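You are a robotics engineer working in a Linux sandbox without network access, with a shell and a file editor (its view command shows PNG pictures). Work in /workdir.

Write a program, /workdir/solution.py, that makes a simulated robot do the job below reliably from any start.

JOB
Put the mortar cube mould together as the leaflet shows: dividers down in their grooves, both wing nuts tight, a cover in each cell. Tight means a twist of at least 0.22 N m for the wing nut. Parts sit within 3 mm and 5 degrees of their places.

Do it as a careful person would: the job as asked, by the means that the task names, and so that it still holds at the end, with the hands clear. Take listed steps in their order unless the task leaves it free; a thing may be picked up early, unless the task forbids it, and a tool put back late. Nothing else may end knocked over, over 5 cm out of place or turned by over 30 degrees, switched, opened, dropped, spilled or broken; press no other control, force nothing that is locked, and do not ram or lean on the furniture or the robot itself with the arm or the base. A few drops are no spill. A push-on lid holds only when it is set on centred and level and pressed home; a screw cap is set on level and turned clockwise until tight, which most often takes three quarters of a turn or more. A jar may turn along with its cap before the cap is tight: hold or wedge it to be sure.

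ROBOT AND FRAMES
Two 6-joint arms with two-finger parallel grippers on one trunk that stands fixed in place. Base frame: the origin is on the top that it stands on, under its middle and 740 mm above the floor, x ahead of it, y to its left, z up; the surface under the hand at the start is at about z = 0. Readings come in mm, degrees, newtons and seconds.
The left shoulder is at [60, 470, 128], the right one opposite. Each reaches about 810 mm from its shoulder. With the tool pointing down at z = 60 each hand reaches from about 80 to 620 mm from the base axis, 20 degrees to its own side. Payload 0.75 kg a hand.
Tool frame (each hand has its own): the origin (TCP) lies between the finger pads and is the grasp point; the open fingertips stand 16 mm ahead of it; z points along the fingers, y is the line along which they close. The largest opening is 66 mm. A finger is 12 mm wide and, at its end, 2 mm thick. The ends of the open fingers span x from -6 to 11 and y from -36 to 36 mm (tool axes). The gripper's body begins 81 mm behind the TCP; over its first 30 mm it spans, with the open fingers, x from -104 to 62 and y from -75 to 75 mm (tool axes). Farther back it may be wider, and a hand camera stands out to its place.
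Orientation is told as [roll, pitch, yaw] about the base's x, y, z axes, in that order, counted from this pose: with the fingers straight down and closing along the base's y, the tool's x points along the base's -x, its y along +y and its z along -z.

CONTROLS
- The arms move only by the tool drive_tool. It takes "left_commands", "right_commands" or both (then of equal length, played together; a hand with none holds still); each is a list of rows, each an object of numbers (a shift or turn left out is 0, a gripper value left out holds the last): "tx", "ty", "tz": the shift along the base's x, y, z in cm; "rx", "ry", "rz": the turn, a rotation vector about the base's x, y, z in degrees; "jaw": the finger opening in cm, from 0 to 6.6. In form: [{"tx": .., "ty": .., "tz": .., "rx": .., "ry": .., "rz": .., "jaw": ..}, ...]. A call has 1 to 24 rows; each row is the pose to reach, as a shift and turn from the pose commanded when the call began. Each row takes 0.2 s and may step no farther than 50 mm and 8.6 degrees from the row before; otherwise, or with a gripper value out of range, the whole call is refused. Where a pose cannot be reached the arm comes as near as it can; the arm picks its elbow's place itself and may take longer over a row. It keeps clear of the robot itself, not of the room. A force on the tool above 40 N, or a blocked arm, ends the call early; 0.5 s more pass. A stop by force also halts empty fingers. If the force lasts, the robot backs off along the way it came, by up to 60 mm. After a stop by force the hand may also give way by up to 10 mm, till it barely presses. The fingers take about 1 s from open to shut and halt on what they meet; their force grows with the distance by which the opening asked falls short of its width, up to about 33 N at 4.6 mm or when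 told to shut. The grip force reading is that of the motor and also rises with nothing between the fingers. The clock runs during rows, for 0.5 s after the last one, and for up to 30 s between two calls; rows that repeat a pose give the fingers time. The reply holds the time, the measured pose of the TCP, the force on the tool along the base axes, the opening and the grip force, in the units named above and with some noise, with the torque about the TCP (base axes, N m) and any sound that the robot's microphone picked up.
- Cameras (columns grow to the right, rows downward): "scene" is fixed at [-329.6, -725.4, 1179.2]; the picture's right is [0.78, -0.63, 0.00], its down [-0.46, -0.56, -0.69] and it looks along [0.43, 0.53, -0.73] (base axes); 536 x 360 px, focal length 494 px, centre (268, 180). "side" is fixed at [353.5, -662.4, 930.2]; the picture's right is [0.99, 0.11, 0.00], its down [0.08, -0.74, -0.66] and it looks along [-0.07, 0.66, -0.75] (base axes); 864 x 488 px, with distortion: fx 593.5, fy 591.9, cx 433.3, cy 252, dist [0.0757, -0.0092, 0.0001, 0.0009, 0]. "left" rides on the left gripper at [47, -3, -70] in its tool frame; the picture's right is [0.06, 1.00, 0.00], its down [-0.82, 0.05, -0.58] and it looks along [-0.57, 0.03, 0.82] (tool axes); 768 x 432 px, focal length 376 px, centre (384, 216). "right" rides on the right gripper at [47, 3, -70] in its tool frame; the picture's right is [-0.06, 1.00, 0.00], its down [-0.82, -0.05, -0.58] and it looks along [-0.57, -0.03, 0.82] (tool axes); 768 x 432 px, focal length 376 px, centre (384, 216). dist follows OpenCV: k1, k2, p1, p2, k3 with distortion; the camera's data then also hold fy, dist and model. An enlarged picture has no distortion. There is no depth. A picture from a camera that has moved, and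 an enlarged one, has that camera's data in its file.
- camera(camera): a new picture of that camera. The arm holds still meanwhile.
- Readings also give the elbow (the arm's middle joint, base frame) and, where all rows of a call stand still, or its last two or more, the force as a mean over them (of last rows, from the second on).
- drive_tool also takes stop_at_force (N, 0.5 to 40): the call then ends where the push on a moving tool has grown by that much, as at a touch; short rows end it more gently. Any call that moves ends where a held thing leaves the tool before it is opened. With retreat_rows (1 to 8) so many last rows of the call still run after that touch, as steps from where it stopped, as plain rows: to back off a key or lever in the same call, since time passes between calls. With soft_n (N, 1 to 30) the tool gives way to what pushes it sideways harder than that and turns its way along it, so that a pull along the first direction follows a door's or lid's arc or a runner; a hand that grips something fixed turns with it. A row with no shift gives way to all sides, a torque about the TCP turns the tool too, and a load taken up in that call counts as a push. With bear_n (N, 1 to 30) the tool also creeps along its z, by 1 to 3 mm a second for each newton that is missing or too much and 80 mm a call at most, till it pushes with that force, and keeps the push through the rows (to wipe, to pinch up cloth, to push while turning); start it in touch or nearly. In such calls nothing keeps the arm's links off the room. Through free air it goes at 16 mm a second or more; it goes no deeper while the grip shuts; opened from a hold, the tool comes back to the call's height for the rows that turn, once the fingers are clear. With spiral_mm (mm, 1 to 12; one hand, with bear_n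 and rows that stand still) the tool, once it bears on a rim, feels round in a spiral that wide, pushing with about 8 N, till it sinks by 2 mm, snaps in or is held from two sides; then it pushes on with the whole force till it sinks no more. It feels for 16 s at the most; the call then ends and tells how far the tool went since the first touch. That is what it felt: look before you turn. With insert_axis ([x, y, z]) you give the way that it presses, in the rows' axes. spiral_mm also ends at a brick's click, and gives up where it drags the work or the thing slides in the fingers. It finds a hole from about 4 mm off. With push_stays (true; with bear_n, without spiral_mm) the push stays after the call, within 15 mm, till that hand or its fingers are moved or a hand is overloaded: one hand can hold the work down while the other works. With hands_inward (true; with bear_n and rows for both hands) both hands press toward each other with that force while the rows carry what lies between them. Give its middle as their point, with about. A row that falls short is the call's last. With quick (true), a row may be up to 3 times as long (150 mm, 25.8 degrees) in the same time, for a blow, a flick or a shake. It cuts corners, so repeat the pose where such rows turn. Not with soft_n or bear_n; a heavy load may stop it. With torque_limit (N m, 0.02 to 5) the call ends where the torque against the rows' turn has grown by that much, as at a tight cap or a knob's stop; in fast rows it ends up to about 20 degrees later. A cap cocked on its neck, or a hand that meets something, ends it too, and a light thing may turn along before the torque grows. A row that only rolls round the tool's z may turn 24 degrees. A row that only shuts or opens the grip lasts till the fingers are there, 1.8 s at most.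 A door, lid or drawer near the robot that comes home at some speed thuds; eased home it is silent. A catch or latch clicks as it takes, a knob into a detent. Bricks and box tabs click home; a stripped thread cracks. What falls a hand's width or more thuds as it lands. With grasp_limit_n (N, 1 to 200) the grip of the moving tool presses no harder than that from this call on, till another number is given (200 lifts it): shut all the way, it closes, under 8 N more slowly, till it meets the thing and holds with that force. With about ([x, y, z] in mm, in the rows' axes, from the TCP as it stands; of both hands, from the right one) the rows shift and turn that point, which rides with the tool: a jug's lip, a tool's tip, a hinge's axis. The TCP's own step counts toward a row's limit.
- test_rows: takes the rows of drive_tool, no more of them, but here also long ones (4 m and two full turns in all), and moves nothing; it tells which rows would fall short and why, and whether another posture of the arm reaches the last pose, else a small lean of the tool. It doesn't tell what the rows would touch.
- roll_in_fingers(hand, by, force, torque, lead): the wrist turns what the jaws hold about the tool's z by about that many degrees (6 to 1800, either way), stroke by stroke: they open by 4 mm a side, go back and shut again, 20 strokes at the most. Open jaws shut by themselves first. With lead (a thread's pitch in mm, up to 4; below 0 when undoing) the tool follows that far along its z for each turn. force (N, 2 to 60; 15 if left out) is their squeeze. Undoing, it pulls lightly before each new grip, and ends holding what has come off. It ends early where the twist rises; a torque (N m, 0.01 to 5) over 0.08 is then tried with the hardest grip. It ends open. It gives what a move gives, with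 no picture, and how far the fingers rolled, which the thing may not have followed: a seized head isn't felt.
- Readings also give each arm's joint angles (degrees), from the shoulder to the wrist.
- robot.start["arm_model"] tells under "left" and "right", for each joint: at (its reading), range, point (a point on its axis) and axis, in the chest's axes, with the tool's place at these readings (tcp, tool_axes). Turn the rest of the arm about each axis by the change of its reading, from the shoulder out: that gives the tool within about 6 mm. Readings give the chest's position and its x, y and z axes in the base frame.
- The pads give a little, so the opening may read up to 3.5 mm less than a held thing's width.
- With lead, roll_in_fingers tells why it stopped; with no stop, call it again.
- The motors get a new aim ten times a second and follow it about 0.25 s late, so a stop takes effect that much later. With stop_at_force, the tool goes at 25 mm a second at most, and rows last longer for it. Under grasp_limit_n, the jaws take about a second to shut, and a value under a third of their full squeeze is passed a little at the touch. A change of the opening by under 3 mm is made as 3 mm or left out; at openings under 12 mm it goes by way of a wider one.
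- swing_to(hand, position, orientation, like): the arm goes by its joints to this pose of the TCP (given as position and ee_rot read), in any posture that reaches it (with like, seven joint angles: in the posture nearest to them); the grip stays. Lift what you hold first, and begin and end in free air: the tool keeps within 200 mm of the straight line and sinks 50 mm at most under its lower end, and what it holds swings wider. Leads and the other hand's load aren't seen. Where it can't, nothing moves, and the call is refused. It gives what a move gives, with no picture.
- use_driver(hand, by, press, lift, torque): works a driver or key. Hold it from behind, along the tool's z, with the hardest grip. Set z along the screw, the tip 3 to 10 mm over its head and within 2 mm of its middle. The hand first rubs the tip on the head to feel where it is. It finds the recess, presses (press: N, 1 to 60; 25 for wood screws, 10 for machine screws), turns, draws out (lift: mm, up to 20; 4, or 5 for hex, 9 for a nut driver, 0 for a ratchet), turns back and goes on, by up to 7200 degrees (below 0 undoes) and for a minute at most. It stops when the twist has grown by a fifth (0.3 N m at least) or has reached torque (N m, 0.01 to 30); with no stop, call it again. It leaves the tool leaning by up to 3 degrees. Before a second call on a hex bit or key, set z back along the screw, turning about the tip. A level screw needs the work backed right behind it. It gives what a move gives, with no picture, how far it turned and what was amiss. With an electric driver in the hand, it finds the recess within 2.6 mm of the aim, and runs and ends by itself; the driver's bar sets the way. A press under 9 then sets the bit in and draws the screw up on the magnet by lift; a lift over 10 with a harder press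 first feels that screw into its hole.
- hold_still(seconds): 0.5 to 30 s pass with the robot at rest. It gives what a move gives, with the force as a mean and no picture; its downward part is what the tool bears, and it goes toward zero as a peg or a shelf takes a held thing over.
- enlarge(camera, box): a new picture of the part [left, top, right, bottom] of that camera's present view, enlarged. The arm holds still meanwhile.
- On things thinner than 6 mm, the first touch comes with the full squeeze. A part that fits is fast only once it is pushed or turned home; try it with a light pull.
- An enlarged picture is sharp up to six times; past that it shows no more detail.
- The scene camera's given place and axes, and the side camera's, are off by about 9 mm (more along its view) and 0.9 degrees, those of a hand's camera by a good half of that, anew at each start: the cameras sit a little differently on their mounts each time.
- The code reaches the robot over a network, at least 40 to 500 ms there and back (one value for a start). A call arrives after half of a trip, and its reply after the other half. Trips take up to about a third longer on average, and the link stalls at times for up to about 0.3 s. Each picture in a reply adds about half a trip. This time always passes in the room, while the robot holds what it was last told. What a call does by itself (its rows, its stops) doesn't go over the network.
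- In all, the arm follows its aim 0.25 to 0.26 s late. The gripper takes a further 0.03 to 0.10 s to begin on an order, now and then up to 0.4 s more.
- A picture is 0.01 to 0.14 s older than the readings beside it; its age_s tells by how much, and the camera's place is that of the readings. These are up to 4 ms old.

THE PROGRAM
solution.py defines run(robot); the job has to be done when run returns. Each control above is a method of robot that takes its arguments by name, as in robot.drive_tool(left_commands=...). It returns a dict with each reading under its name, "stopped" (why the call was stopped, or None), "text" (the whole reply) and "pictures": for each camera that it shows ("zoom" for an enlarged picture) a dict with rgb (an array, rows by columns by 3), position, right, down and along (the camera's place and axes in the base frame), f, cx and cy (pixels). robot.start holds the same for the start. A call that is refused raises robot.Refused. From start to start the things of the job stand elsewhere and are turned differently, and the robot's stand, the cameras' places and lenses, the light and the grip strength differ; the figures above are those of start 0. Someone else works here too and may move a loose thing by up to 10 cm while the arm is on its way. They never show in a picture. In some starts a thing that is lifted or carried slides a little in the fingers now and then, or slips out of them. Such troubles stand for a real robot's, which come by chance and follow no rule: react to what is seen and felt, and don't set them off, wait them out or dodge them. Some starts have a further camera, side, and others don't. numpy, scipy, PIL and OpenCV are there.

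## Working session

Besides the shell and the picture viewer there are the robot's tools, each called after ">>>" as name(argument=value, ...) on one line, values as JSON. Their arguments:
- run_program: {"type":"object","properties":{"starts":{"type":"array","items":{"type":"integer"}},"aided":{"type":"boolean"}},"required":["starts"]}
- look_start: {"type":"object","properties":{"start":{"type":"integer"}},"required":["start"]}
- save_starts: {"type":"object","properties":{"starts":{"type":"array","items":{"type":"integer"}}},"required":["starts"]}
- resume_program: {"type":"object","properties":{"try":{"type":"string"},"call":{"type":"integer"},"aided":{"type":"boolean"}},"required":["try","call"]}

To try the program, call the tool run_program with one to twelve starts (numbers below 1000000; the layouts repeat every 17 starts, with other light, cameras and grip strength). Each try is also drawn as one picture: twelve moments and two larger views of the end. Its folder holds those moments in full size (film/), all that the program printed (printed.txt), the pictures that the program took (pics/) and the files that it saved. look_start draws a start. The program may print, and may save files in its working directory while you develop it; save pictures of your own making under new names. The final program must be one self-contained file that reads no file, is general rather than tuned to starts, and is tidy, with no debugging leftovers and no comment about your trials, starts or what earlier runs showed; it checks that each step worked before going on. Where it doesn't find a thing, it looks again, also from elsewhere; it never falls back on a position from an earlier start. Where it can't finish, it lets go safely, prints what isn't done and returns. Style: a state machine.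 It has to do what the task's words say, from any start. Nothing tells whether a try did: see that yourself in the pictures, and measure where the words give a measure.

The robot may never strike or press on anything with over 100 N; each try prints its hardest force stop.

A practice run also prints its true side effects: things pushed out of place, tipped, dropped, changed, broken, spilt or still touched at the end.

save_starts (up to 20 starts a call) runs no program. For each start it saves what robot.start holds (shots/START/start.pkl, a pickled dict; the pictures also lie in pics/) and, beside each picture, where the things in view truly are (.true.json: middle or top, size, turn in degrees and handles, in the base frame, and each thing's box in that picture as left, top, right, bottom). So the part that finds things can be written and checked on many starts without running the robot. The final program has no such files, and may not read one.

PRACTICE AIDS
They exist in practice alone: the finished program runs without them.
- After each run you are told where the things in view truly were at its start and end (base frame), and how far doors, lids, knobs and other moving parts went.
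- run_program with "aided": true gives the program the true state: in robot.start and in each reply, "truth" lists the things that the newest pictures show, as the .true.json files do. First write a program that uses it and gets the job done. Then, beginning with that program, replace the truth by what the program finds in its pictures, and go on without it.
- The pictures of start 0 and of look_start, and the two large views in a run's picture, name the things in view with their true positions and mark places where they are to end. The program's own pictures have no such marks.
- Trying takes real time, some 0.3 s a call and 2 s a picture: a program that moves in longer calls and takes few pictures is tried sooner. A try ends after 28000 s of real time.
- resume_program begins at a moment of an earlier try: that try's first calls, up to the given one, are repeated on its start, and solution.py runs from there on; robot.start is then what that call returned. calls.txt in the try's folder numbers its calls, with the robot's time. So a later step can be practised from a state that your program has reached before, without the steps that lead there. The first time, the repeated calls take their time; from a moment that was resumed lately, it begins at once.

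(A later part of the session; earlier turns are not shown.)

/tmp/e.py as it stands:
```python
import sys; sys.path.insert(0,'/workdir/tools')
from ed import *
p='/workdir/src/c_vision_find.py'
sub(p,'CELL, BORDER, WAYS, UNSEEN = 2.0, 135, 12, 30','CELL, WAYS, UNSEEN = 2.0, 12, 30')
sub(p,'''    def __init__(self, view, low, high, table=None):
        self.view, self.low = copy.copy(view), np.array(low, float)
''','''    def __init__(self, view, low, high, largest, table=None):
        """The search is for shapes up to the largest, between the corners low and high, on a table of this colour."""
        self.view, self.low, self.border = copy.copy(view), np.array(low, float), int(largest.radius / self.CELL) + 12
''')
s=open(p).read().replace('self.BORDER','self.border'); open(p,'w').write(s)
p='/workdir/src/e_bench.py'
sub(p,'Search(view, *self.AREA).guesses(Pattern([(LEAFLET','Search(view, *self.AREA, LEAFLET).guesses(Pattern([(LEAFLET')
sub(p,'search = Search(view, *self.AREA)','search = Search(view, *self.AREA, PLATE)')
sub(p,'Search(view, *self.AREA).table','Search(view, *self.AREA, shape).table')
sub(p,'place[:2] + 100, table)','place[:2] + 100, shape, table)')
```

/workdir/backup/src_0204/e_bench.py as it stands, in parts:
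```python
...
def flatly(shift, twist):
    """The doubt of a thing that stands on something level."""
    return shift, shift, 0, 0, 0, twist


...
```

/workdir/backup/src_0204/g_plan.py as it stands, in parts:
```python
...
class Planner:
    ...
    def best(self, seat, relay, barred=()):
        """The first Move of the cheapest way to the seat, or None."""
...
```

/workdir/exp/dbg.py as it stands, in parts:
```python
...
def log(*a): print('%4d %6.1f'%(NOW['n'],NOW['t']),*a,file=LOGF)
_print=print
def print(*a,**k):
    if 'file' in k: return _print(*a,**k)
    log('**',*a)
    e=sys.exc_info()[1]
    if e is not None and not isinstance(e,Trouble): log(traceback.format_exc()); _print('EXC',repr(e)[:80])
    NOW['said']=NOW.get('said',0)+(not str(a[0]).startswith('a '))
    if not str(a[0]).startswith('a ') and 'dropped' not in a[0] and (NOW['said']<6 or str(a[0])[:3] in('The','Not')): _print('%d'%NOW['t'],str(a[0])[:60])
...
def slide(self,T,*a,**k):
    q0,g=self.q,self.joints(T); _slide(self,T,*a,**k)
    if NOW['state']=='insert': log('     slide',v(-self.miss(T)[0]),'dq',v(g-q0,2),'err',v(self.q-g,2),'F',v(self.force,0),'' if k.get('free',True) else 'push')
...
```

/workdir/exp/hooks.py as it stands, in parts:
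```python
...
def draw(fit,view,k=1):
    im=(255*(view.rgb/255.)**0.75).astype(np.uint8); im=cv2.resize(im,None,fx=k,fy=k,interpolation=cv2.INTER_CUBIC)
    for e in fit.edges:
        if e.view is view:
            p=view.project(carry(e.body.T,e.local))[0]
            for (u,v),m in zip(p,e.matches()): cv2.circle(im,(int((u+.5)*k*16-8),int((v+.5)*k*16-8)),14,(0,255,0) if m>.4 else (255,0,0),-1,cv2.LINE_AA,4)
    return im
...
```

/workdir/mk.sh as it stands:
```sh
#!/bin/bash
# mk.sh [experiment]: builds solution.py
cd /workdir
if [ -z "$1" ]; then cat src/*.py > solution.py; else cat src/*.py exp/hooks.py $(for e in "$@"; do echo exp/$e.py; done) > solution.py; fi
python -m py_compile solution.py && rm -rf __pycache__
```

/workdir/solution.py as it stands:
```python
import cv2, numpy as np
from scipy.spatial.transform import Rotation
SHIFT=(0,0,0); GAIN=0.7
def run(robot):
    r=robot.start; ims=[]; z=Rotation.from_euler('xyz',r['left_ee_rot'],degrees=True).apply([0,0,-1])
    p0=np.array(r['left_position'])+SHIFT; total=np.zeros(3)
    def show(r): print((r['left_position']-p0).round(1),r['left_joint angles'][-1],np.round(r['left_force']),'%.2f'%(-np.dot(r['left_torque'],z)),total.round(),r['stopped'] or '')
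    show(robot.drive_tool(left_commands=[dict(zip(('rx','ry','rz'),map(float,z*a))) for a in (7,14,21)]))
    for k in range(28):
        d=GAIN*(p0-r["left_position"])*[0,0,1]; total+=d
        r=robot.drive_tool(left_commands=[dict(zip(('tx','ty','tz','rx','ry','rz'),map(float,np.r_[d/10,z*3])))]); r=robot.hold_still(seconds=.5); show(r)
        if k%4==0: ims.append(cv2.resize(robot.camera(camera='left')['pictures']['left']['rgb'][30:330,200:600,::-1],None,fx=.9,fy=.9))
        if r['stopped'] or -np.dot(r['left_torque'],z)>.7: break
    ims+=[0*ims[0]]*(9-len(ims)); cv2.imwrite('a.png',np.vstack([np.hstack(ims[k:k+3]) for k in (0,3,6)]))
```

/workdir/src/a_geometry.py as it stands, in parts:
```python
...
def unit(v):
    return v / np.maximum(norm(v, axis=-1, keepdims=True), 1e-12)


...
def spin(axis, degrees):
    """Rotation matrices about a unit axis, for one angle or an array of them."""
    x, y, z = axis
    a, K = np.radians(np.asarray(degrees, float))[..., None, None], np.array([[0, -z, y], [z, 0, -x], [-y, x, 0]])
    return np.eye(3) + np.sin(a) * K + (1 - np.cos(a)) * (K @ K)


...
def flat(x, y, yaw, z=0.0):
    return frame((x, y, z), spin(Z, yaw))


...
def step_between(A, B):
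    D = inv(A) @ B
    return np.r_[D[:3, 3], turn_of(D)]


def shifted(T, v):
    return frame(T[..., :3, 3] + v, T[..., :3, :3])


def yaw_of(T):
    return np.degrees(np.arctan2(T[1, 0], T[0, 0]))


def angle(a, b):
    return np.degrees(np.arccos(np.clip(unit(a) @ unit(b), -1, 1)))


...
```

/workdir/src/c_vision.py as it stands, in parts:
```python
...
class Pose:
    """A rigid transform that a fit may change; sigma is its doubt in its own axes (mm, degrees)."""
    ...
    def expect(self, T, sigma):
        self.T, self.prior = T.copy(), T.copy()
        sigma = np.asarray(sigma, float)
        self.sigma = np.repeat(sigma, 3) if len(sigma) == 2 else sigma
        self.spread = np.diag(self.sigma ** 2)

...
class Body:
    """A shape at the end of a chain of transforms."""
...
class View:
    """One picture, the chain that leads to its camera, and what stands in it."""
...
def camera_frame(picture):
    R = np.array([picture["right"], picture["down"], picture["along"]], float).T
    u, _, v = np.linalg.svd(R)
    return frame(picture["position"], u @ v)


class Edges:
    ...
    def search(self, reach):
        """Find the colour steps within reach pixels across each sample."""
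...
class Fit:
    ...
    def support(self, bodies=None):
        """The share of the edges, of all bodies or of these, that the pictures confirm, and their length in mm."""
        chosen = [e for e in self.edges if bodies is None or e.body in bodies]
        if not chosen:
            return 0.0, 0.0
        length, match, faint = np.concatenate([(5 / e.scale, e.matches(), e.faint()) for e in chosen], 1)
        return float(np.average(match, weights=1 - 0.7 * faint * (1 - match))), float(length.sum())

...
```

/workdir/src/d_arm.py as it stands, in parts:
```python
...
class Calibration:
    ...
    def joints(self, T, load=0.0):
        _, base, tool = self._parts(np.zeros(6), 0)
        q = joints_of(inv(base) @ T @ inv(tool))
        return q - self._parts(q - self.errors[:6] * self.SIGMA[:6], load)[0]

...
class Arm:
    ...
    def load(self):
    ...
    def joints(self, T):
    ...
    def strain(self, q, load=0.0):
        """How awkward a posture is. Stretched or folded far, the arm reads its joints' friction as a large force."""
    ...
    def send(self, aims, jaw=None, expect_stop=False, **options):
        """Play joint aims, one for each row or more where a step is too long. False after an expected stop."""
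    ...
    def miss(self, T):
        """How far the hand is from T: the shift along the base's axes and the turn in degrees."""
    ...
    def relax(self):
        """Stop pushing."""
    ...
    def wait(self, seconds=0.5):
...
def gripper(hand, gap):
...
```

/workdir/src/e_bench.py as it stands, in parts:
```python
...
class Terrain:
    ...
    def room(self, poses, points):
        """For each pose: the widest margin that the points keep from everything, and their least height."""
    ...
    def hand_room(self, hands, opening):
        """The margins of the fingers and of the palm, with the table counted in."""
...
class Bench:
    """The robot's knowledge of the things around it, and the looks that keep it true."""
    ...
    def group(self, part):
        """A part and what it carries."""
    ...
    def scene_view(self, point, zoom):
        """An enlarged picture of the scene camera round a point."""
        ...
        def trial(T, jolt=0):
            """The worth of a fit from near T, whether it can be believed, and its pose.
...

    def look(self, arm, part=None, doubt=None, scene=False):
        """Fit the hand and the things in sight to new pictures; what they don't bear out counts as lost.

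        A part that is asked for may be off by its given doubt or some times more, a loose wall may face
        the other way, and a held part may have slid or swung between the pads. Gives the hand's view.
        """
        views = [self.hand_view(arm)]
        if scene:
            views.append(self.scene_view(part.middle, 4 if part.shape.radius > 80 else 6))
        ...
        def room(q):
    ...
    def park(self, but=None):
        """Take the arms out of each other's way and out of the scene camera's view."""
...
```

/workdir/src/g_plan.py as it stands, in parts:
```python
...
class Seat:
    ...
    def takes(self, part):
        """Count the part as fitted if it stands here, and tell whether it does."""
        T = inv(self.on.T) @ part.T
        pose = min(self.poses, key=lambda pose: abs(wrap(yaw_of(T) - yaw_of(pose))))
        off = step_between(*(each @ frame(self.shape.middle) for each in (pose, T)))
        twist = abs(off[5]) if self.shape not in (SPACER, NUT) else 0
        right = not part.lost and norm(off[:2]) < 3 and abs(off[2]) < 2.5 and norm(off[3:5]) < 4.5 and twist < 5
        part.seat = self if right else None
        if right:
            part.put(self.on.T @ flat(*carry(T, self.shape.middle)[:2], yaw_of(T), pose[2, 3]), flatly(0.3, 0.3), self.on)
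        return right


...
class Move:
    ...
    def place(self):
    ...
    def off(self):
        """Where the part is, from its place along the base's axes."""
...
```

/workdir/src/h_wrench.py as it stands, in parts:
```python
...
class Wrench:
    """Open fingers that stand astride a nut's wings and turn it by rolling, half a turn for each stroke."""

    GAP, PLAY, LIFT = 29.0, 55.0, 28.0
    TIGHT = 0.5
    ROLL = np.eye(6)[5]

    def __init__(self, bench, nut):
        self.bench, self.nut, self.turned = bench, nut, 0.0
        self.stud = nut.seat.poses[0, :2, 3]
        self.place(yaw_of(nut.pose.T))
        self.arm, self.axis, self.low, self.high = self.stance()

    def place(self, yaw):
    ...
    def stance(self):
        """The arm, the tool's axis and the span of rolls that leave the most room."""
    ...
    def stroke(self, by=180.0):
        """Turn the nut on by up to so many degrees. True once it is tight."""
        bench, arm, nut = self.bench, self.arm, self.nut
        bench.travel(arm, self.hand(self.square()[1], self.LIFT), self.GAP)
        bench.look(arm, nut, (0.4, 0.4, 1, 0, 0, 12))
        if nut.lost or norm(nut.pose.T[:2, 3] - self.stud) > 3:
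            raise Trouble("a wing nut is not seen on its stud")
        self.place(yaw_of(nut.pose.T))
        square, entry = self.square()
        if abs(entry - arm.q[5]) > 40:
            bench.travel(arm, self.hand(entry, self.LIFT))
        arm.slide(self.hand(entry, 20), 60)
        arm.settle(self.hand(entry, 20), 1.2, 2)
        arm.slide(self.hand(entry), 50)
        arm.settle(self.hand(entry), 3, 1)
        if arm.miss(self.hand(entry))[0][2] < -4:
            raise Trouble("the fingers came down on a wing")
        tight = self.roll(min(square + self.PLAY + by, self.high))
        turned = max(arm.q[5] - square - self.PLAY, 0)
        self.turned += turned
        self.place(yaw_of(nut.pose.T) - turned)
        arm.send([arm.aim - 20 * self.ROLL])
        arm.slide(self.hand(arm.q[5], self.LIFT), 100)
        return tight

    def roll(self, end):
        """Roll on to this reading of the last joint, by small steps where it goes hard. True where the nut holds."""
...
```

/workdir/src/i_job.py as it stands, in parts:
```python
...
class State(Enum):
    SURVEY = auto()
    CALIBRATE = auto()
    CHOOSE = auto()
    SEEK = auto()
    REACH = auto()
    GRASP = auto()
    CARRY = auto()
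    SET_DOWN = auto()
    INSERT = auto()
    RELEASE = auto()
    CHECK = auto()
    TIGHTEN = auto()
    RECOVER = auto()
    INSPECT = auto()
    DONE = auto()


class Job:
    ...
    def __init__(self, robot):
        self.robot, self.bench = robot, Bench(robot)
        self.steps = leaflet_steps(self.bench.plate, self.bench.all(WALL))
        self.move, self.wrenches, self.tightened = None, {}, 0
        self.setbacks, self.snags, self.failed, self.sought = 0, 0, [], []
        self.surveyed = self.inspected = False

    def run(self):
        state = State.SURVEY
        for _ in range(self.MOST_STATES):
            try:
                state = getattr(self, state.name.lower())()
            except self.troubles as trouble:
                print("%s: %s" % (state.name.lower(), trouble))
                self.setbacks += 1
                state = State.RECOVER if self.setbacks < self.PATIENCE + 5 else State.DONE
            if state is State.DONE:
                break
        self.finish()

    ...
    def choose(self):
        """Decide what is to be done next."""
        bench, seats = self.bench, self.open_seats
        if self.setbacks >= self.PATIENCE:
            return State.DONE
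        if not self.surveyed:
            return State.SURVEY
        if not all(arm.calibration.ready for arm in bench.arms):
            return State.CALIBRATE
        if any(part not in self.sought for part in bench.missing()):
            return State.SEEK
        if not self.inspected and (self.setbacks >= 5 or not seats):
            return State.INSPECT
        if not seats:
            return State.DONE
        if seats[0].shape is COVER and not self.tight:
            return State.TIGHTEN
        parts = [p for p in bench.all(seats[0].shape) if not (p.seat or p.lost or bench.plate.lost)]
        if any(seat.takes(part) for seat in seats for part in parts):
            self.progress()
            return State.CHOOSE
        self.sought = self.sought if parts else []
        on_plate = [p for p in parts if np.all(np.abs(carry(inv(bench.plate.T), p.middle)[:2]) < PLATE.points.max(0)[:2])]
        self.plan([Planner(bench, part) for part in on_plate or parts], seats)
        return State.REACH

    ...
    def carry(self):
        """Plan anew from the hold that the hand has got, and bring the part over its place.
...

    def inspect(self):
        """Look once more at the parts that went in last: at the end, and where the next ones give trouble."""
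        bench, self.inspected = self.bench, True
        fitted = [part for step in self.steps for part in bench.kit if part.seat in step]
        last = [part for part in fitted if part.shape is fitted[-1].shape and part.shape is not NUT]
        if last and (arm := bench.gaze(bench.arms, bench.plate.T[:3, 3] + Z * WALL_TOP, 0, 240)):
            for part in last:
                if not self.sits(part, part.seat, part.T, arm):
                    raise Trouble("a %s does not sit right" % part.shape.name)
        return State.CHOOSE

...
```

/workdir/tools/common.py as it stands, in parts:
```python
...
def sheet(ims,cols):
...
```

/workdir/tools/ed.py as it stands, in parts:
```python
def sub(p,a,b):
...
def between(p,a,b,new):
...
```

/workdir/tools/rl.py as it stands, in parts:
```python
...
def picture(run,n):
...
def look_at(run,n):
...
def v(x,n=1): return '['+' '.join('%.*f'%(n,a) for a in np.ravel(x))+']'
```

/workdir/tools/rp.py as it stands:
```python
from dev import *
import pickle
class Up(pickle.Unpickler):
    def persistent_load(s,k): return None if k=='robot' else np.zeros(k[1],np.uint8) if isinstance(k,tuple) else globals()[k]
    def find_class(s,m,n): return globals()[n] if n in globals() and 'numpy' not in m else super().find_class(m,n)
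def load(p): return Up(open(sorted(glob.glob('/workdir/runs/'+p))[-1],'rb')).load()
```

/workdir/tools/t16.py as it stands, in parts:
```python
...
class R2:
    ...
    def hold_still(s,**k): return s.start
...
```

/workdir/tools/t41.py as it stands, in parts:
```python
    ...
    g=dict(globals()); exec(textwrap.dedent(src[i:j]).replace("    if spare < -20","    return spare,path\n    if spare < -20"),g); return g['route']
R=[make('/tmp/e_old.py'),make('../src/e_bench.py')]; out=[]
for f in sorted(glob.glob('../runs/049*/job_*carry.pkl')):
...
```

```bash
cd /workdir/tools; cat > t51.py <<'E'
from rl import *
from common import sheet
run=glob.glob('/workdir/runs/067_start252')[0]
cams=[int(l.split()[0]) for l in open(run+'/calls.txt') if l.split()[3]=='camera'][:9]
b=look_at('066_start235',int(sorted(os.listdir('/workdir/runs/066_start235/looks'))[0][:4]))[0]
mount=Pose(b.arms[0].mount.prior,(3.5,3.5,5,.35,.35,.35)); views=[]
L=[p for n in cams for name,p in [picture(run,n)] if name=='left'][1:4]
for p,g in zip(L,(36,10,66)): views.append(View(p,mount)); views[-1].bodies=gripper(np.eye(4),g)[:2]
print(Fit(views,[mount]).support(),v(step_between(mount.prior,mount.T)))
ims=[]
for r in ('069','070'):
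  for f in sorted(glob.glob('/workdir/runs/%s_start252/pics/*left.json'%r),key=lambda f:int(f.split('/')[-1].split('_')[0])):
    p=json.load(open(f)); p['rgb']=cv2.imread(f[:-4]+'png')[...,::-1].copy()
    H0=camera_frame(p)@inv(mount.prior); best=None
    for k in range(6):
        hand=Pose(H0,(6,2.5)); view=View(p,hand,mount); P=flat(213,43.5,1); nut=Pose(P@flat(-126,0,65,90),(.2,.2,.3,0,0,8))
        view.bodies=[Body(PLATE,P),Body(COLLAR,P@flat(0,0,0,64)),Body(WALL,P@flat(0,32,0,14)),Body(WALL,P@flat(0,-32,180,14)),Body(SPACER,P@flat(-126,0,0,70)),Body(NUT,nut)]; view.screens=gripper(hand,28.5)[:2]
        fit=Fit([view],[hand,nut]); s=fit.support()[0]
        if not best or s>best[0]: best=s,hand.T,nut.T,draw(fit,view)[30:330,200:600,::-1]
    s,H,N,im=best; ims.append(im); a=H[:3,2]; c=H[:3,3]+8*a-N[:3,3]; u=unit(a*[1,1,0])
    print(r,'sup %.2f tilt %.0f dir %.0f'%(s,angle(a,-Z),np.degrees(np.arctan2(a[1],a[0]))),'s %.1f side %.1f h %.1f'%(c@u,c@np.cross(Z,u),c[2]),'nut %.0f'%yaw_of(N),'y-axis z %.2f'%H[2,1])
cv2.imwrite('../view/a.png',sheet(ims,4))
E
cd ..; ./mk.sh dbg; cd tools; python t51.py
```

```text
(0.9748075037267165, 538.9120600408261) [-0.9 -2.4 -2.1 0.5 0.3 0.0]
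069 sup 0.74 tilt 32 dir -149 s -0.2 side -0.7 h 20.0 nut 69 y-axis z 0.42
069 sup 0.77 tilt 32 dir -150 s -2.7 side -0.1 h 19.6 nut 75 y-axis z 0.28
069 sup 0.86 tilt 32 dir -150 s -2.6 side 0.5 h 21.7 nut 91 y-axis z 0.11
069 sup 0.83 tilt 33 dir -150 s -2.1 side 1.4 h 24.2 nut 74 y-axis z -0.08
069 sup 0.85 tilt 34 dir -151 s 0.7 side -1.2 h 26.8 nut 68 y-axis z -0.27
070 sup 0.77 tilt 32 dir -150 s -3.0 side -0.4 h 19.8 nut 75 y-axis z 0.26
070 sup 0.75 tilt 32 dir -150 s -2.6 side 0.2 h 20.0 nut 77 y-axis z 0.19
070 sup 0.85 tilt 32 dir -149 s -1.4 side 1.3 h 20.2 nut 90 y-axis z 0.11
070 sup 0.83 tilt 32 dir -148 s -0.5 side 1.6 h 20.4 nut 81 y-axis z 0.03
070 sup 0.83 tilt 33 dir -147 s 0.2 side 1.2 h 20.1 nut 73 y-axis z -0.07
070 sup 0.83 tilt 33 dir -147 s -0.6 side 0.5 h 18.8 nut 66 y-axis z -0.15
070 sup 0.83 tilt 32 dir -147 s -1.7 side 0.7 h 18.1 nut 61 y-axis z -0.22
070 sup 0.86 tilt 32 dir -148 s -2.0 side 0.9 h 18.7 nut 54 y-axis z -0.28
```

```bash
cd /workdir; cat > exp/rollprobe.py <<'E'
import cv2, numpy as np
from scipy.spatial.transform import Rotation
SHIFT=(0,0,-3.); GAIN=0
def run(robot):
    r=robot.start; z=Rotation.from_euler('xyz',r['left_ee_rot'],degrees=True).apply([0,0,-1])
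    p0=np.array(r['left_position'])+SHIFT; total=np.zeros(3)
    def show(r): print((r['left_position']-p0).round(1),r['left_joint angles'][-1],np.round(r['left_force']),'%.2f'%(-np.dot(r['left_torque'],z)),total.round(),r['stopped'] or '')
    def go(d,a): robot.drive_tool(left_commands=[dict(zip(('tx','ty','tz','rx','ry','rz'),map(float,np.r_[d/10,z*a])))]); return robot.hold_still(seconds=.5)
    for k in range(6):
        if np.linalg.norm(p0-r['left_position'])>.7: r=go(p0-r['left_position'],0)
    show(r)
    for k in range(34):
        d=GAIN*(p0-r["left_position"]); total+=d; r=go(d,7 if k<3 else 3)
        if k%2==0: show(r)
        if r['stopped'] or -np.dot(r['left_torque'],z)>.6 or np.linalg.norm(r['left_force'])>28: break
    show(r)
E
cp exp/rollprobe.py solution.py
```

```text
(no output)
```

>>> resume_program(try="067_start252", call=838)

```text
start 252: the program ran to its end; ended at 1654 s after 74 calls; force stops 0; side effects: mould nut0 is still touched; picture: runs/072_start252/film.png
truly, at the start (base frame, mm): mould plate middle [213.0, 44.0, 49.0], turned 1.0 degrees; mould wall middle [447.0, 239.0, 25.0], turned -95.0 degrees; mould wall middle [468.0, -4.0, 25.0], turned -90.0 degrees; divider middle [344.0, 286.0, 31.0], turned -112.0 degrees; divider middle [331.0, 252.0, 31.0], turned -112.0 degrees; divider middle [317.0, 219.0, 31.0], turned -112.0 degrees; divider middle [304.0, 186.0, 31.0], turned -112.0 degrees; filling collar middle [289.0, -236.0, 10.0], turned 11.0 degrees; spacer middle [144.0, 202.0, 10.0], turned 150.0 degrees; spacer middle [397.0, -35.0, 10.0], turned 90.0 degrees; cell cover middle [243.0, 447.0, 20.0], turned -150.0 degrees; cell cover middle [416.0, 573.0, 20.0], turned -38.0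 degrees; cell cover middle [419.0, 414.0, 20.0], turned -128.0 degrees; wing nut middle [225.0, -53.0, 9.0], turned -2.0 degrees; wing nut middle [493.0, 221.0, 9.0], turned -94.0 degrees; pier brick middle [438.0, -359.0, 17.0], turned 93.0 degrees
truly, at the end (base frame, mm): mould plate middle [213.0, 43.0, 49.0], turned 1.0 degrees; mould wall middle [212.0, 75.0, 39.0], turned 1.0 degrees; mould wall middle [213.0, 11.0, 39.0], turned -179.0 degrees; divider middle [129.0, 41.0, 39.0], turned 1.0 degrees; divider middle [297.0, 45.0, 39.0], turned 1.0 degrees; divider middle [184.0, 43.0, 39.0], turned -179.0 degrees; divider middle [241.0, 43.0, 39.0], turned -179.0 degrees; filling collar middle [212.0, 43.0, 74.0], turned -179.0 degrees; spacer middle [338.0, 46.0, 80.0], turned -114.0 degrees; spacer middle [87.0, 41.0, 80.0], turned 174.0 degrees; cell cover middle [243.0, 447.0, 20.0], turned -150.0 degrees; cell cover middle [416.0, 573.0, 20.0], turned -38.0 degrees; cell cover middle [419.0, 414.0, 20.0], turned -128.0 degrees; wing nut middle [87.0, 40.0, 102.0], turned 59.0 degrees; wing nut middle [338.0, 46.0, 102.0], turned 159.0 degrees; keystone middle [474.0, -780.0, 36.0], turned -95.0 degrees
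[0.  0.1 0.2] 137.0 [ 2. -5.  5.] -0.03 [0. 0. 0.] 
[-0.2  0.3 -0.2] 129.9 [-0.  0.  2.] 0.05 [0. 0. 0.] 
[1.5 0.4 0.2] 116.0 [2. 0. 3.] 0.14 [0. 0. 0.] 
[ 1.8 -0.1  0.8] 110.1 [2. 0. 5.] 0.22 [0. 0. 0.] 
[ 1.5 -0.5  1.5] 104.3 [1. 2. 3.] 0.33 [0. 0. 0.] 
[ 1.3 -1.   2.7] 98.2 [ 1. -1.  5.] 0.22 [0. 0. 0.] 
[ 1.1 -1.4  3.2] 92.7 [0. 1. 4.] 0.34 [0. 0. 0.] 
[ 1.1 -1.9  4.1] 86.2 [ 2. -4.  9.] 0.29 [0. 0. 0.] 
[ 1.  -1.9  4.6] 80.5 [0. 3. 6.] 0.41 [0. 0. 0.] 
[ 0.7 -2.   5.3] 74.8 [-0.  2.  6.] 0.43 [0. 0. 0.] 
[ 0.2 -2.2  6.2] 68.5 [1. 1. 8.] 0.38 [0. 0. 0.] 
[-1.1 -1.7  7.2] 62.7 [-0.  4.  8.] 0.39 [0. 0. 0.] 
[-2.1 -1.6  7.7] 56.7 [-2.  8.  9.] 0.41 [0. 0. 0.] 
[-3.2 -0.7  8.6] 50.4 [-3.  8. 10.] 0.38 [0. 0. 0.] 
[-4.3 -0.1  8.9] 44.5 [-2.  4. 13.] 0.32 [0. 0. 0.] 
[-5.7  1.4  9. ] 38.6 [-4.  8. 13.] 0.38 [0. 0. 0.] 
[-6.7  2.2  9.3] 36.0 [-2.  5. -0.] 0.11 [0. 0. 0.] 
[-8.2  3.5  9.5] 30.0 [-3.  6.  3.] 0.14 [0. 0. 0.] 
[-8.8  4.2  9.7] 27.7 [-4. 11.  0.] 0.27 [0. 0. 0.]
```

```bash
cd /workdir; sed -i 's/SHIFT=(0,0,-3.); GAIN=0/SHIFT=(0,0,-2.5); GAIN=0.7/' exp/rollprobe.py; cp exp/rollprobe.py solution.py
```

```text
(no output)
```

>>> resume_program(try="067_start252", call=838)

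```text
start 252: the program ran to its end; ended at 1645 s after 66 calls; force stops 0; side effects: mould nut0 is still touched; picture: runs/073_start252/film.png
truly, at the start (base frame, mm): mould plate middle [213.0, 44.0, 49.0], turned 1.0 degrees; mould wall middle [447.0, 239.0, 25.0], turned -95.0 degrees; mould wall middle [468.0, -4.0, 25.0], turned -90.0 degrees; divider middle [344.0, 286.0, 31.0], turned -112.0 degrees; divider middle [331.0, 252.0, 31.0], turned -112.0 degrees; divider middle [317.0, 219.0, 31.0], turned -112.0 degrees; divider middle [304.0, 186.0, 31.0], turned -112.0 degrees; filling collar middle [289.0, -236.0, 10.0], turned 11.0 degrees; spacer middle [144.0, 202.0, 10.0], turned 150.0 degrees; spacer middle [397.0, -35.0, 10.0], turned 90.0 degrees; cell cover middle [243.0, 447.0, 20.0], turned -150.0 degrees; cell cover middle [416.0, 573.0, 20.0], turned -38.0 degrees; cell cover middle [419.0, 414.0, 20.0], turned -128.0 degrees; wing nut middle [225.0, -53.0, 9.0], turned -2.0 degrees; wing nut middle [493.0, 221.0, 9.0], turned -94.0 degrees; pier brick middle [438.0, -359.0, 17.0], turned 93.0 degrees
truly, at the end (base frame, mm): mould plate middle [212.0, 43.0, 49.0], turned 1.0 degrees; mould wall middle [212.0, 75.0, 39.0], turned 1.0 degrees; mould wall middle [213.0, 11.0, 39.0], turned -179.0 degrees; divider middle [129.0, 41.0, 39.0], turned 1.0 degrees; divider middle [297.0, 45.0, 39.0], turned 1.0 degrees; divider middle [184.0, 42.0, 39.0], turned -178.0 degrees; divider middle [241.0, 43.0, 39.0], turned -179.0 degrees; filling collar middle [212.0, 43.0, 74.0], turned -179.0 degrees; spacer middle [338.0, 46.0, 80.0], turned -114.0 degrees; spacer middle [87.0, 41.0, 80.0], turned 173.0 degrees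; cell cover middle [243.0, 447.0, 20.0], turned -150.0 degrees; cell cover middle [416.0, 573.0, 20.0], turned -38.0 degrees; cell cover middle [419.0, 414.0, 20.0], turned -128.0 degrees; wing nut middle [86.0, 40.0, 102.0], turned 48.0 degrees; wing nut middle [338.0, 46.0, 102.0], turned 159.0 degrees; keystone middle [474.0, -780.0, 36.0], turned -95.0 degrees
[0.1 0.1 0.3] 137.1 [ 1. -3.  3.] -0.03 [0. 0. 0.] 
[-0.4  0.2  0.2] 130.3 [0. 3. 2.] 0.04 [-0. -0. -0.] 
[ 1.5  0.3 -0.4] 116.3 [ 2. -2.  4.] 0.08 [-0. -0. -0.] 
[ 1.6 -0.1  0.4] 110.6 [ 4. -2.  6.] 0.19 [-2. -1.  0.] 
[ 1.5 -0.5  0.9] 105.2 [4. 1. 6.] 0.32 [-5. -0. -0.] 
[ 1.2 -1.1  1.4] 99.0 [ 8. -8. 10.] 0.27 [-7.  1. -2.] 
[ 0.8 -1.6  2. ] 93.1 [ 9. -9. 12.] 0.30 [-8.  2. -4.] 
[ 0.  -1.2  2.4] 86.8 [  9. -12.  10.] 0.32 [-9.  4. -7.] 
[-0.6 -1.   1.7] 80.0 [ 11. -12.  17.] 0.43 [ -9.   6. -10.] 
[ 1.5  2.8 -4. ] 75.6 [-1.  2. -1.] -0.04 [-9.  5. -9.] 
[ 2.4  2.5 -1.8] 72.0 [-3. 15. -1.] 0.22 [-11.   1.  -3.] 
[ 2.4  1.9 -1.2] 66.4 [ 1. 18. -4.] 0.38 [-14.  -2.  -1.] 
[ 2.5  1.2 -0.5] 61.4 [ 1. 24. -6.] 0.42 [-18.  -5.   0.] 
[2.  0.3 0.3] 55.7 [ 5. 22. -3.] 0.50 [-21.  -6.   1.] 
[ 1.5 -0.2  0.4] 50.1 [ 8. 20.  2.] 0.57 [-23.  -6.   0.] 
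[ 0.3 -1.4  1. ] 44.4 [ 8. 19. -2.] 0.62 [-25.  -5.  -1.] 
[ 0.3 -1.4  1. ] 44.4 [ 8. 19. -2.] 0.62 [-25.  -5.  -1.]
```

```bash
cd /workdir; ./mk.sh dbg; cd tools; cat > t52.py <<'E'
from rl import *
for run in ('066_start235','061_start201'):
    fs=sorted(glob.glob('/workdir/runs/%s/job_*choose.pkl'%run)); job=Up(open(fs[-1],'rb')).load()
    for p in job.bench.kit: p.disturbed=False
    job.bench.kit=[p for p in job.bench.kit if p.shape is not COVER]
    w=[w for w in job.wrenches.values() if angle(w.axis,-Z)>20][0]; self=w; w.turned=0; w.place(0); print(run,'now',angle(w.axis,-Z),np.degrees(np.arctan2(w.axis[1],w.axis[0])),w.low,w.high,v(w.nut.T[:3,3]))
    terrain, rolls = self.bench.terrain(but=self.nut), np.arange(-162.0, 163, 6); arm=w.arm
    for tilt in (21,24,27,30,33):
        row=[]
        for d in range(-200,-110,10):
            axis=np.array([np.sin(np.radians(tilt))*np.cos(np.radians(d)),np.sin(np.radians(tilt))*np.sin(np.radians(d)),-np.cos(np.radians(tilt))])
            hands = np.array([self.hands(arm, axis, rolls, lift) for lift in (SPACER_TOP - THREAD_TOP, self.LIFT)])
            q=arm.joints(hands) * (1 - self.ROLL); strain = arm.strain(q).max()
            fingers, palm = terrain.hand_room(hands, self.GAP)
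            runs, count = ndimage.label(((fingers > 1) & (palm > 10)).all(0))
            span = max((rolls[runs == k + 1] for k in range(count)), key=len, default=[0])
            row.append('%d:%.1f/%d'%(d,arm.room(q).min(),np.ptp(span)))
        print(tilt,' '.join(row))
E
python t52.py
```

```text
066_start235 now 32.0 -150.00000000000003 -138.0 162.0 [85.3 36.4 96.7]
21 -200:-3.9/216 -190:-3.2/216 -180:-2.7/222 -170:-2.5/222 -160:-2.5/222 -150:-2.9/222 -140:-3.7/216 -130:-4.7/120 -120:-6.1/114
24 -200:-2.9/222 -190:-2.0/228 -180:-1.4/228 -170:-1.1/234 -160:-1.2/234 -150:-1.6/228 -140:-2.4/222 -130:-3.5/222 -120:-5.1/210
27 -200:-1.9/228 -190:-0.9/240 -180:-0.2/246 -170:0.2/246 -160:0.2/240 -150:-0.2/240 -140:-1.1/234 -130:-2.4/228 -120:-4.1/216
30 -200:-0.9/246 -190:0.1/324 -180:0.9/324 -170:1.4/324 -160:1.5/324 -150:1.1/324 -140:0.2/240 -130:-1.2/234 -120:-3.1/222
33 -200:-0.0/324 -190:1.2/324 -180:2.1/324 -170:2.6/324 -160:2.8/324 -150:2.4/324 -140:1.5/324 -130:0.0/324 -120:-2.0/228
061_start201 now 32.0 -150.00000000000003 -138.0 162.0 [73.3 25.2 96.7]
21 -200:-3.9/216 -190:-3.2/222 -180:-2.7/222 -170:-2.5/222 -160:-2.5/222 -150:-2.9/222 -140:-3.6/216 -130:-4.7/120 -120:-6.1/114
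24 -200:-2.9/222 -190:-2.0/228 -180:-1.4/234 -170:-1.1/234 -160:-1.2/234 -150:-1.5/228 -140:-2.3/228 -130:-3.5/222 -120:-5.1/210
27 -200:-1.9/228 -190:-0.9/240 -180:-0.2/246 -170:0.1/246 -160:0.2/246 -150:-0.2/240 -140:-1.0/234 -130:-2.3/228 -120:-4.0/216
30 -200:-1.0/246 -190:0.1/324 -180:0.9/324 -170:1.4/324 -160:1.5/324 -150:1.1/324 -140:0.3/240 -130:-1.1/234 -120:-3.0/222
33 -200:-0.1/324 -190:1.1/324 -180:2.0/324 -170:2.6/324 -160:2.8/324 -150:2.4/324 -140:1.6/324 -130:0.1/324 -120:-2.0/234
```

```bash
cd /workdir/tools; python - <<'E'
from ed import *
p='../src/h_wrench.py'
between(p,'    def roll(self, end):','        return False','''    def roll(self, end):
        """Roll on to this reading of the last joint, by small steps where it goes hard. True where the nut holds.

        Leaning fingers climb off wings that resist, so their small steps begin sooner and draw the hand back to its place.
        """
        arm, leaning = self.arm, angle(self.axis, -Z) > 18
        easy, sweep = 3, 10 if leaning and self.turned > self.LOOSE else 360
        for _ in range(80):
            if easy >= 3:
                easy, aim = 0, arm.aim + min(end - arm.q[5], sweep) * self.ROLL
                if not arm.send([aim], expect_stop=True, torque_limit=0.3):
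                    sweep = min(sweep, 30)
                elif arm.twist < 0.3 and arm.q[5] > end - 5:
                    break
            astray = (arm.q - arm.joints(self.hand(arm.q[5]))) * (1 - self.ROLL)
            arm.send([arm.aim + 3 * self.ROLL - 0.7 * leaning * astray])
            arm.wait()
            easy = easy + 1 if arm.twist < 0.2 else 0
            if arm.twist > self.TIGHT:
                return True
            if arm.q[5] > end or norm(arm.miss(self.hand(arm.q[5]))[0]) > 7 or norm(arm.force) > 30:
                break
''')
E
cat ed.py; tail -28 ../src/h_wrench.py
```

```text
def sub(p,a,b):
    s=open(p).read(); assert s.count(a)==1,(p,a[:60],s.count(a)); open(p,'w').write(s.replace(a,b))
def between(p,a,b,new):
    s=open(p).read(); i=s.index(a); j=s.index(b,i) if b else len(s); open(p,'w').write(s[:i]+new+s[j:])
        self.place(yaw_of(nut.pose.T) - turned)
        arm.send([arm.aim - 20 * self.ROLL])
        arm.slide(self.hand(arm.q[5], self.LIFT), 100)
        return tight

    def roll(self, end):
        """Roll on to this reading of the last joint, by small steps where it goes hard. True where the nut holds.

        Leaning fingers climb off wings that resist, so their small steps begin sooner and draw the hand back to its place.
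        """
        arm, leaning = self.arm, angle(self.axis, -Z) > 18
        easy, sweep = 3, 10 if leaning and self.turned > self.LOOSE else 360
        for _ in range(80):
            if easy >= 3:
                easy, aim = 0, arm.aim + min(end - arm.q[5], sweep) * self.ROLL
                if not arm.send([aim], expect_stop=True, torque_limit=0.3):
                    sweep = min(sweep, 30)
                elif arm.twist < 0.3 and arm.q[5] > end - 5:
                    break
            astray = (arm.q - arm.joints(self.hand(arm.q[5]))) * (1 - self.ROLL)
            arm.send([arm.aim + 3 * self.ROLL - 0.7 * leaning * astray])
            arm.wait()
            easy = easy + 1 if arm.twist < 0.2 else 0
            if arm.twist > self.TIGHT:
                return True
            if arm.q[5] > end or norm(arm.miss(self.hand(arm.q[5]))[0]) > 7 or norm(arm.force) > 30:
                break
        return False
```

```bash
cd /workdir/tools; python - <<'E'
from ed import *
p='../src/h_wrench.py'
sub(p,'''    TIGHT = 0.5
''','''    TIGHT, LOOSE = 0.5, 1300.0
''')
sub(p,'''        self.place(yaw_of(nut.pose.T))
        self.arm, self.axis, self.low, self.high = self.stance()
''','''        self.arm = self.axis = self.low = self.high = None
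''')
sub(p,'''        bench, arm, nut = self.bench, self.arm, self.nut
''','''        bench, nut = self.bench, self.nut
        self.place(yaw_of(nut.pose.T))
        if not self.arm:
            self.arm, self.axis, self.low, self.high = self.stance()
        arm = self.arm
''')
sub(p,"arm.send([arm.aim - 20 * self.ROLL])","arm.send([arm.q - arm.sag(arm.q) - 20 * self.ROLL])")
sub(p,'''    """Open fingers that stand astride a nut's wings and turn it by rolling, half a turn for each stroke."""
''','''    """Open fingers that stand astride a nut's wings and turn it by rolling, half a turn for each stroke.

    The nut is tight at a twist of TIGHT N m, and sure to be loose for its first LOOSE degrees.
    """
''')
p='../src/g_plan.py'
sub(p,'''        right = not part.lost and norm(off[:2]) < 3 and abs(off[2]) < 2.5 and norm(off[3:5]) < 4.5 and twist < 5
''','''        down = -2.5 - (THREAD_TOP - SPACER_TOP) * (self.shape is NUT) < off[2] < 2.5
        right = not part.lost and norm(off[:2]) < 3 and down and norm(off[3:5]) < 4.5 and twist < 5
''')
p='../src/e_bench.py'
sub(p,'''    def look(self, arm, part=None''','''    def follow_plate(self):
        """Whether the scene camera shows that the plate has been pushed aside; it is then put where it is seen."""
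        pose, view, trials = self.plate.pose, self.scene_view(self.plate.middle, 3), []
        T, doubt, view.bodies = pose.T, self.plate.doubt(0.15, 0.1), [p for p in self.group(self.plate) if not p.lost]
        for shift in (0.5, 4, 10, 10, 20, 20, 20):
            pose.expect(T, flatly(shift, shift / 2.5))
            trials.append((Fit([view], [pose]).support()[0] - 0.12 * (shift > 1), pose.T))
        support, seen = max(trials, key=lambda trial: trial[0])
        moved = support > 0.45 and np.abs(carry(seen, PLATE.points) - carry(T, PLATE.points)).max() > 2.5
        pose.expect(*((seen, flatly(1, 0.4)) if moved else (T, doubt)))
        return moved

    def look(self, arm, part=None''')
p='../src/i_job.py'
sub(p,'''    RECOVER = auto()
''','''    RECOVER = auto()
    LOCATE = auto()
''')
sub(p,"self.surveyed = self.inspected = False","self.surveyed, self.located, self.inspected = False, True, False")
sub(p,'''                self.setbacks += 1
                state = State.RECOVER''','''                self.setbacks, self.located = self.setbacks + 1, False
                state = State.RECOVER''')
sub(p,'''        if any(part not in self.sought''','''        if not (self.located or bench.plate.lost):
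            return State.LOCATE
        if any(part not in self.sought''')
sub(p,'''    def inspect(self):''','''    def locate(self):
        """See whether a trouble has moved the mould; the nuts then need new stances."""
        self.bench.park()
        self.located = True
        if self.bench.follow_plate():
            print("the mould has been pushed aside")
            for wrench in self.wrenches.values():
                wrench.arm = None
        return State.CHOOSE

    def inspect(self):''')
E
cat > t53.py <<'E'
# follow_plate, offline: check looks with a scene picture, the plate displaced on purpose
from rl import *
rng=np.random.default_rng(1); out=[]
for d in sorted(glob.glob('/workdir/runs/06[56]_*'))[int(sys.argv[1])::2]:
    L=[l for l in open(d+'/log.txt')]; looks=sorted(int(f[:4]) for f in os.listdir(d+'/looks') if f.endswith('pkl'))
    for name in ('wall','collar'):
        k=[int(L[i+1].split()[0]) for i,l in enumerate(L) if 'CHECK' in l and '| '+name in L[i+1]][0]; n=max(c for c in looks if c<k)
        b,arm,part,doubt,scene,state=look_at(os.path.basename(d),n); b.look(arm,part,doubt,scene); T=b.plate.pose.T; res=[]
        for step in (0,4,12,28,28,45):
            a=rng.uniform(0,360); end=rng.choice([-126,126]); b.robot.n=n+1
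            M=flat(end,0,0)@flat(*(step*.3*spin(Z,a)[:2,0]),np.degrees(step/252)*rng.choice([-1,1]))@flat(-end,0,0)
            b.plate.pose.expect(T@M,flatly(.15,.1)); t0=time.time(); m=b.follow_plate()
            res.append('%s%.1f'%('M' if m else '-',np.abs(carry(b.plate.T,PLATE.points)-carry(T,PLATE.points)).max()))
        print(d[-3:],name,*res,'%.0fs'%(time.time()-t0),flush=True)
E
cd ..; ./mk.sh dbg; cd tools; export OMP_NUM_THREADS=1; (timeout 500 python t53.py 0 > /tmp/d0.txt 2>&1 &) ; timeout 500 python t53.py 1 > /tmp/d1.txt 2>&1; sleep 8; cat /tmp/d0.txt /tmp/d1.txt | sort | tail -46
```

```text
220 collar M4.8 -3.2 M5.2 M4.5 M4.8 -50.7 1s
220 wall -0.0 M0.1 M0.0 M0.0 M0.0 M0.0 1s
221 collar -0.0 M0.2 M0.1 M0.1 M0.1 M0.1 2s
221 wall -0.0 M0.2 M0.2 M0.1 M0.2 M0.2 1s
222 collar -0.0 M0.0 M0.1 M0.1 M0.1 M0.1 2s
222 wall -0.0 M0.1 M0.1 M0.1 M0.1 M0.1 1s
223 collar -0.0 M0.3 M0.2 M0.2 M0.2 M0.2 1s
223 wall -0.0 M0.1 M0.0 M0.1 M0.0 M0.0 1s
224 collar -0.0 M0.2 M2.4 M0.1 M0.1 M0.1 1s
224 wall -0.0 M0.1 M0.0 M0.1 M0.1 M0.0 1s
225 collar -0.0 M0.1 M0.1 M0.0 M0.0 M0.0 2s
225 wall -0.0 M0.0 M0.1 M0.0 M0.0 M0.0 1s
226 collar -0.0 M0.1 M0.0 M0.0 M0.0 M0.0 2s
226 wall -0.0 M0.1 M0.5 M0.1 M0.1 M0.1 1s
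227 collar -0.0 M0.2 M0.1 M0.1 M0.1 M0.1 2s
227 wall -0.0 M0.1 M0.0 M0.0 M0.0 M0.0 1s
228 collar -0.0 M0.1 M0.1 M0.1 M0.1 M0.1 2s
228 wall -0.0 M0.1 M0.1 M0.1 M0.1 M0.1 1s
229 collar -0.0 M0.1 M0.2 M0.0 M0.1 M0.1 2s
229 wall -0.0 M0.1 M0.1 M0.1 M0.1 M0.1 1s
230 collar -0.0 M0.0 M0.0 M0.0 M0.0 M0.0 2s
230 wall -0.0 M0.1 M0.2 M0.2 M0.2 M0.2 1s
231 collar -0.0 M0.0 M0.2 M0.0 M0.1 M0.1 2s
231 wall -0.0 M0.1 M0.0 M0.0 M0.0 M0.0 1s
232 collar -0.0 M0.1 M0.1 M0.1 M0.1 M0.1 2s
232 wall -0.0 M0.1 M0.0 M0.0 M0.0 M0.0 1s
233 collar -0.0 M0.1 M0.1 M0.1 M0.1 M0.1 1s
233 wall -0.0 M0.1 M0.1 M0.1 M0.1 M0.1 1s
234 collar -0.0 M0.0 M0.0 M0.0 M0.0 M0.0 2s
234 wall -0.0 M0.9 M0.8 M0.8 M0.8 M0.8 1s
235 collar -0.0 M0.2 M0.0 M0.0 M0.0 M0.0 2s
235 wall -0.0 M0.1 M0.1 M0.0 M0.0 M0.0 1s
236 collar -0.0 M0.1 M0.4 M0.0 M0.0 M0.0 2s
236 wall -0.0 M0.1 M0.1 M0.0 M0.0 M0.0 1s
237 collar -0.0 -5.0 M1.8 M2.0 M2.0 M2.1 1s
237 wall -0.0 M0.0 M0.1 M0.1 M0.1 M0.1 1s
238 collar -0.0 M0.4 M0.1 M0.1 M0.1 M0.1 1s
238 wall -0.0 M0.3 M0.2 M0.2 M0.2 M0.2 1s
239 collar -0.0 M0.1 M0.1 M0.1 M0.1 M0.1 2s
239 wall -0.0 M0.1 M0.0 M0.0 M0.0 M0.0 1s
240 collar -0.0 M0.1 M0.1 M0.1 M0.1 M0.1 2s
240 wall -0.0 M0.1 M0.2 M0.2 M0.2 M0.2 1s
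241 collar -0.0 M0.1 M0.1 M0.1 M0.0 M0.0 2s
241 wall -0.0 M0.1 M0.1 M0.1 M0.1 M0.1 1s
```

```bash
cd /workdir/tools; cat > t54.py <<'E'
from rl import *
from common import sheet
ims=[]
for r in ('065_start220','066_start237'):
    d='/workdir/runs/'+r; L=[l for l in open(d+'/log.txt')]; looks=sorted(int(f[:4]) for f in os.listdir(d+'/looks') if f.endswith('pkl'))
    k=[int(L[i+1].split()[0]) for i,l in enumerate(L) if 'CHECK' in l and '| collar' in L[i+1]][0]; n=max(c for c in looks if c<k)
    b,arm,part,doubt,scene,state=look_at(r,n); b.look(arm,part,doubt,scene); b.robot.n=n+1; view=b.scene_view(b.plate.middle,3); view.bodies=b.group(b.plate); T=b.plate.pose.T
    for s in (.5,10,20):
        b.plate.pose.expect(T,flatly(s,s/2.5)); f=Fit([view],[b.plate.pose]); print(r,s,v(f.support(),2),v(step_between(T,b.plate.T)))
        if s<11: ims.append(draw(f,view)[...,::-1])
cv2.imwrite('../view/a.png',sheet(ims,2))
E
python t54.py
```

```text
065_start220 0.5 [0.59 90.88] [-0.3 -0.0 0.0 0.0 0.0 0.0]
065_start220 10 [0.74 40.90] [-0.0 -3.9 0.0 0.0 0.0 -0.1]
065_start220 20 [0.94 22.34] [0.0 -2.4 0.0 0.0 0.0 -0.9]
066_start237 0.5 [0.91 147.68] [0.3 0.2 0.0 0.0 0.0 0.2]
066_start237 10 [0.92 151.12] [0.2 0.8 0.0 0.0 0.0 0.5]
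066_start237 20 [0.92 147.80] [0.2 0.8 0.0 0.0 0.0 0.5]
```

View /workdir/view/a.png

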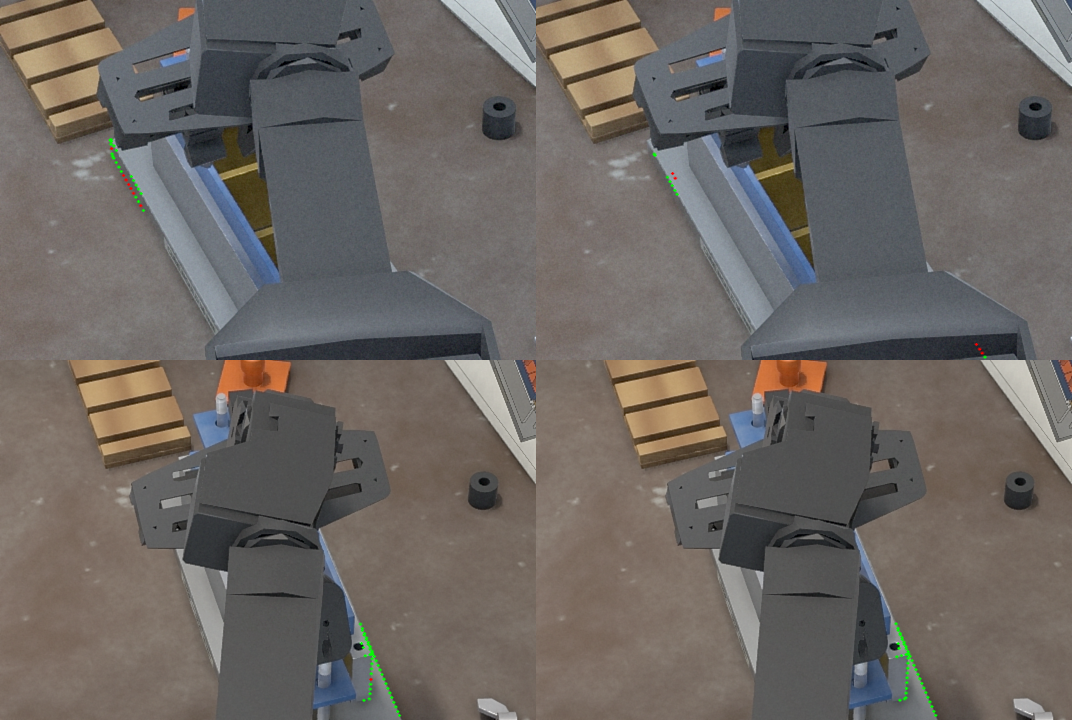

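```bash
cd /workdir/tools; python - <<'E'
from ed import *
p='../src/e_bench.py'
sub(p,'''            trials.append((Fit([view], [pose]).support()[0] - 0.12 * (shift > 1), pose.T))
''','''            support, length = Fit([view], [pose]).support()
            trials.append((support * (length > PLATE.plenty) - 0.12 * (shift > 1), pose.T))
''')
E
python - <<'E'
import glob,re,numpy as np,collections
D=collections.defaultdict(list)
for f in glob.glob('/workdir/runs/06[156]_*/log.txt'):
    st=''
    for l in open(f):
        w=l.split()
        if len(w)==3 and w[2].isupper(): st=w[2]
        m=re.search(r'look#\d+ x(\d+) . hand \[(.*?)\] sup \[(\S+)',l)
        if m:
            h=np.array(m[2].split(),float); s=re.search(r'\| .*? sup \[(\S+) (\S+) (\S+)\]',l)
            D[st].append((np.linalg.norm(h[:3]),float(m[3]),float(s[1]) if s else 1,int(m[1])))
for k,a in D.items():
    a=np.array(a); print(k,len(a),'shift',np.percentile(a[:,0],[50,90,99,100]).round(1),'sup',np.percentile(a[:,1],[0,1,10,50]).round(2),'part',np.percentile(a[:,2],[0,1,10,50]).round(2))
E
```

```text
CALIBRATE 431 shift [ 1.5 15.3 37.8 47.4] sup [0.65 0.74 0.79 0.86] part [1. 1. 1. 1.]
REACH 614 shift [ 0.9  1.7  3.6 10.4] sup [0.04 0.27 0.81 0.88] part [0.   0.07 0.74 0.9 ]
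CARRY 1120 shift [0.8 1.8 3.6 8.9] sup [0.75 0.79 0.84 0.88] part [0.56 0.72 0.79 0.88]
INSERT 2437 shift [0.4 0.7 1.4 7.2] sup [0.64 0.79 0.83 0.87] part [0.5  0.68 0.78 0.85]
CHECK 471 shift [0.4 0.9 1.4 3.2] sup [0.74 0.81 0.84 0.87] part [0.68 0.7  0.77 0.86]
RELEASE 65 shift [1.3 2.3 3.  3.1] sup [0.8  0.81 0.85 0.89] part [0.77 0.78 0.86 0.9 ]
TIGHTEN 813 shift [0.4 0.7 1.4 2. ] sup [0.77 0.79 0.84 0.88] part [0.82 0.84 0.88 0.92]
INSPECT 106 shift [0.3 0.6 1.1 3.4] sup [0.82 0.83 0.85 0.87] part [0.76 0.77 0.79 0.83]
SEEK 115 shift [0.8 2.3 5.3 8.3] sup [0.15 0.42 0.78 0.85] part [0.09 0.74 1.   1.  ]
```

```bash
cd /workdir/tools; python - <<'E'
from ed import *
p='../src/h_wrench.py'
sub(p,'''        bench.look(arm, nut, (0.4, 0.4, 1, 0, 0, 12))
        if nut.lost or norm(nut.pose.T[:2, 3] - self.stud) > 3:
''','''        expected = arm.T
        bench.look(arm, nut, (0.4, 0.4, 1, 0, 0, 12))
        if nut.lost or norm(nut.pose.T[:2, 3] - self.stud) > 3 or norm(arm.miss(expected)[0]) > 6:
''')
E
cd ..; cat > exp/push.py <<'E'
# pushes the mould aside in one stroke, to practise the recovery
START=int(os.getcwd().split('start')[-1]); RNG=np.random.default_rng(START); STROKE=[int(RNG.integers(3,19))]
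_roll3=Wrench.roll
def roll3(self,end):
    STROKE[0]-=1
    if STROKE[0] or START not in PUSHED: return _roll3(self,end)
    y=unit(self.arm.T[:3,1]*[1,1,0]); n=self.bench.plate.T[:3,1]
    if abs(y@n)<.6: STROKE[0]=1; return _roll3(self,end)
    d=RNG.uniform(30,50)*np.sign(y@n)*RNG.choice([-1,1]); log('PUSH',d); _print('PUSH %.0f'%d)
    self.arm.slide(shifted(self.arm.T,y*d),20,free=False); self.arm.relax(); return False
Wrench.roll=roll3
PUSHED=(303,265,254,255)
E
cat >> exp/dbg.py <<'E'
_fp=Bench.follow_plate
def follow_plate(self):
    T=self.plate.T; r=_fp(self); log('  follow',r,v(step_between(T,self.plate.T))); return r
Bench.follow_plate=follow_plate
E
./mk.sh dbg push
```

```text
(no output)
```

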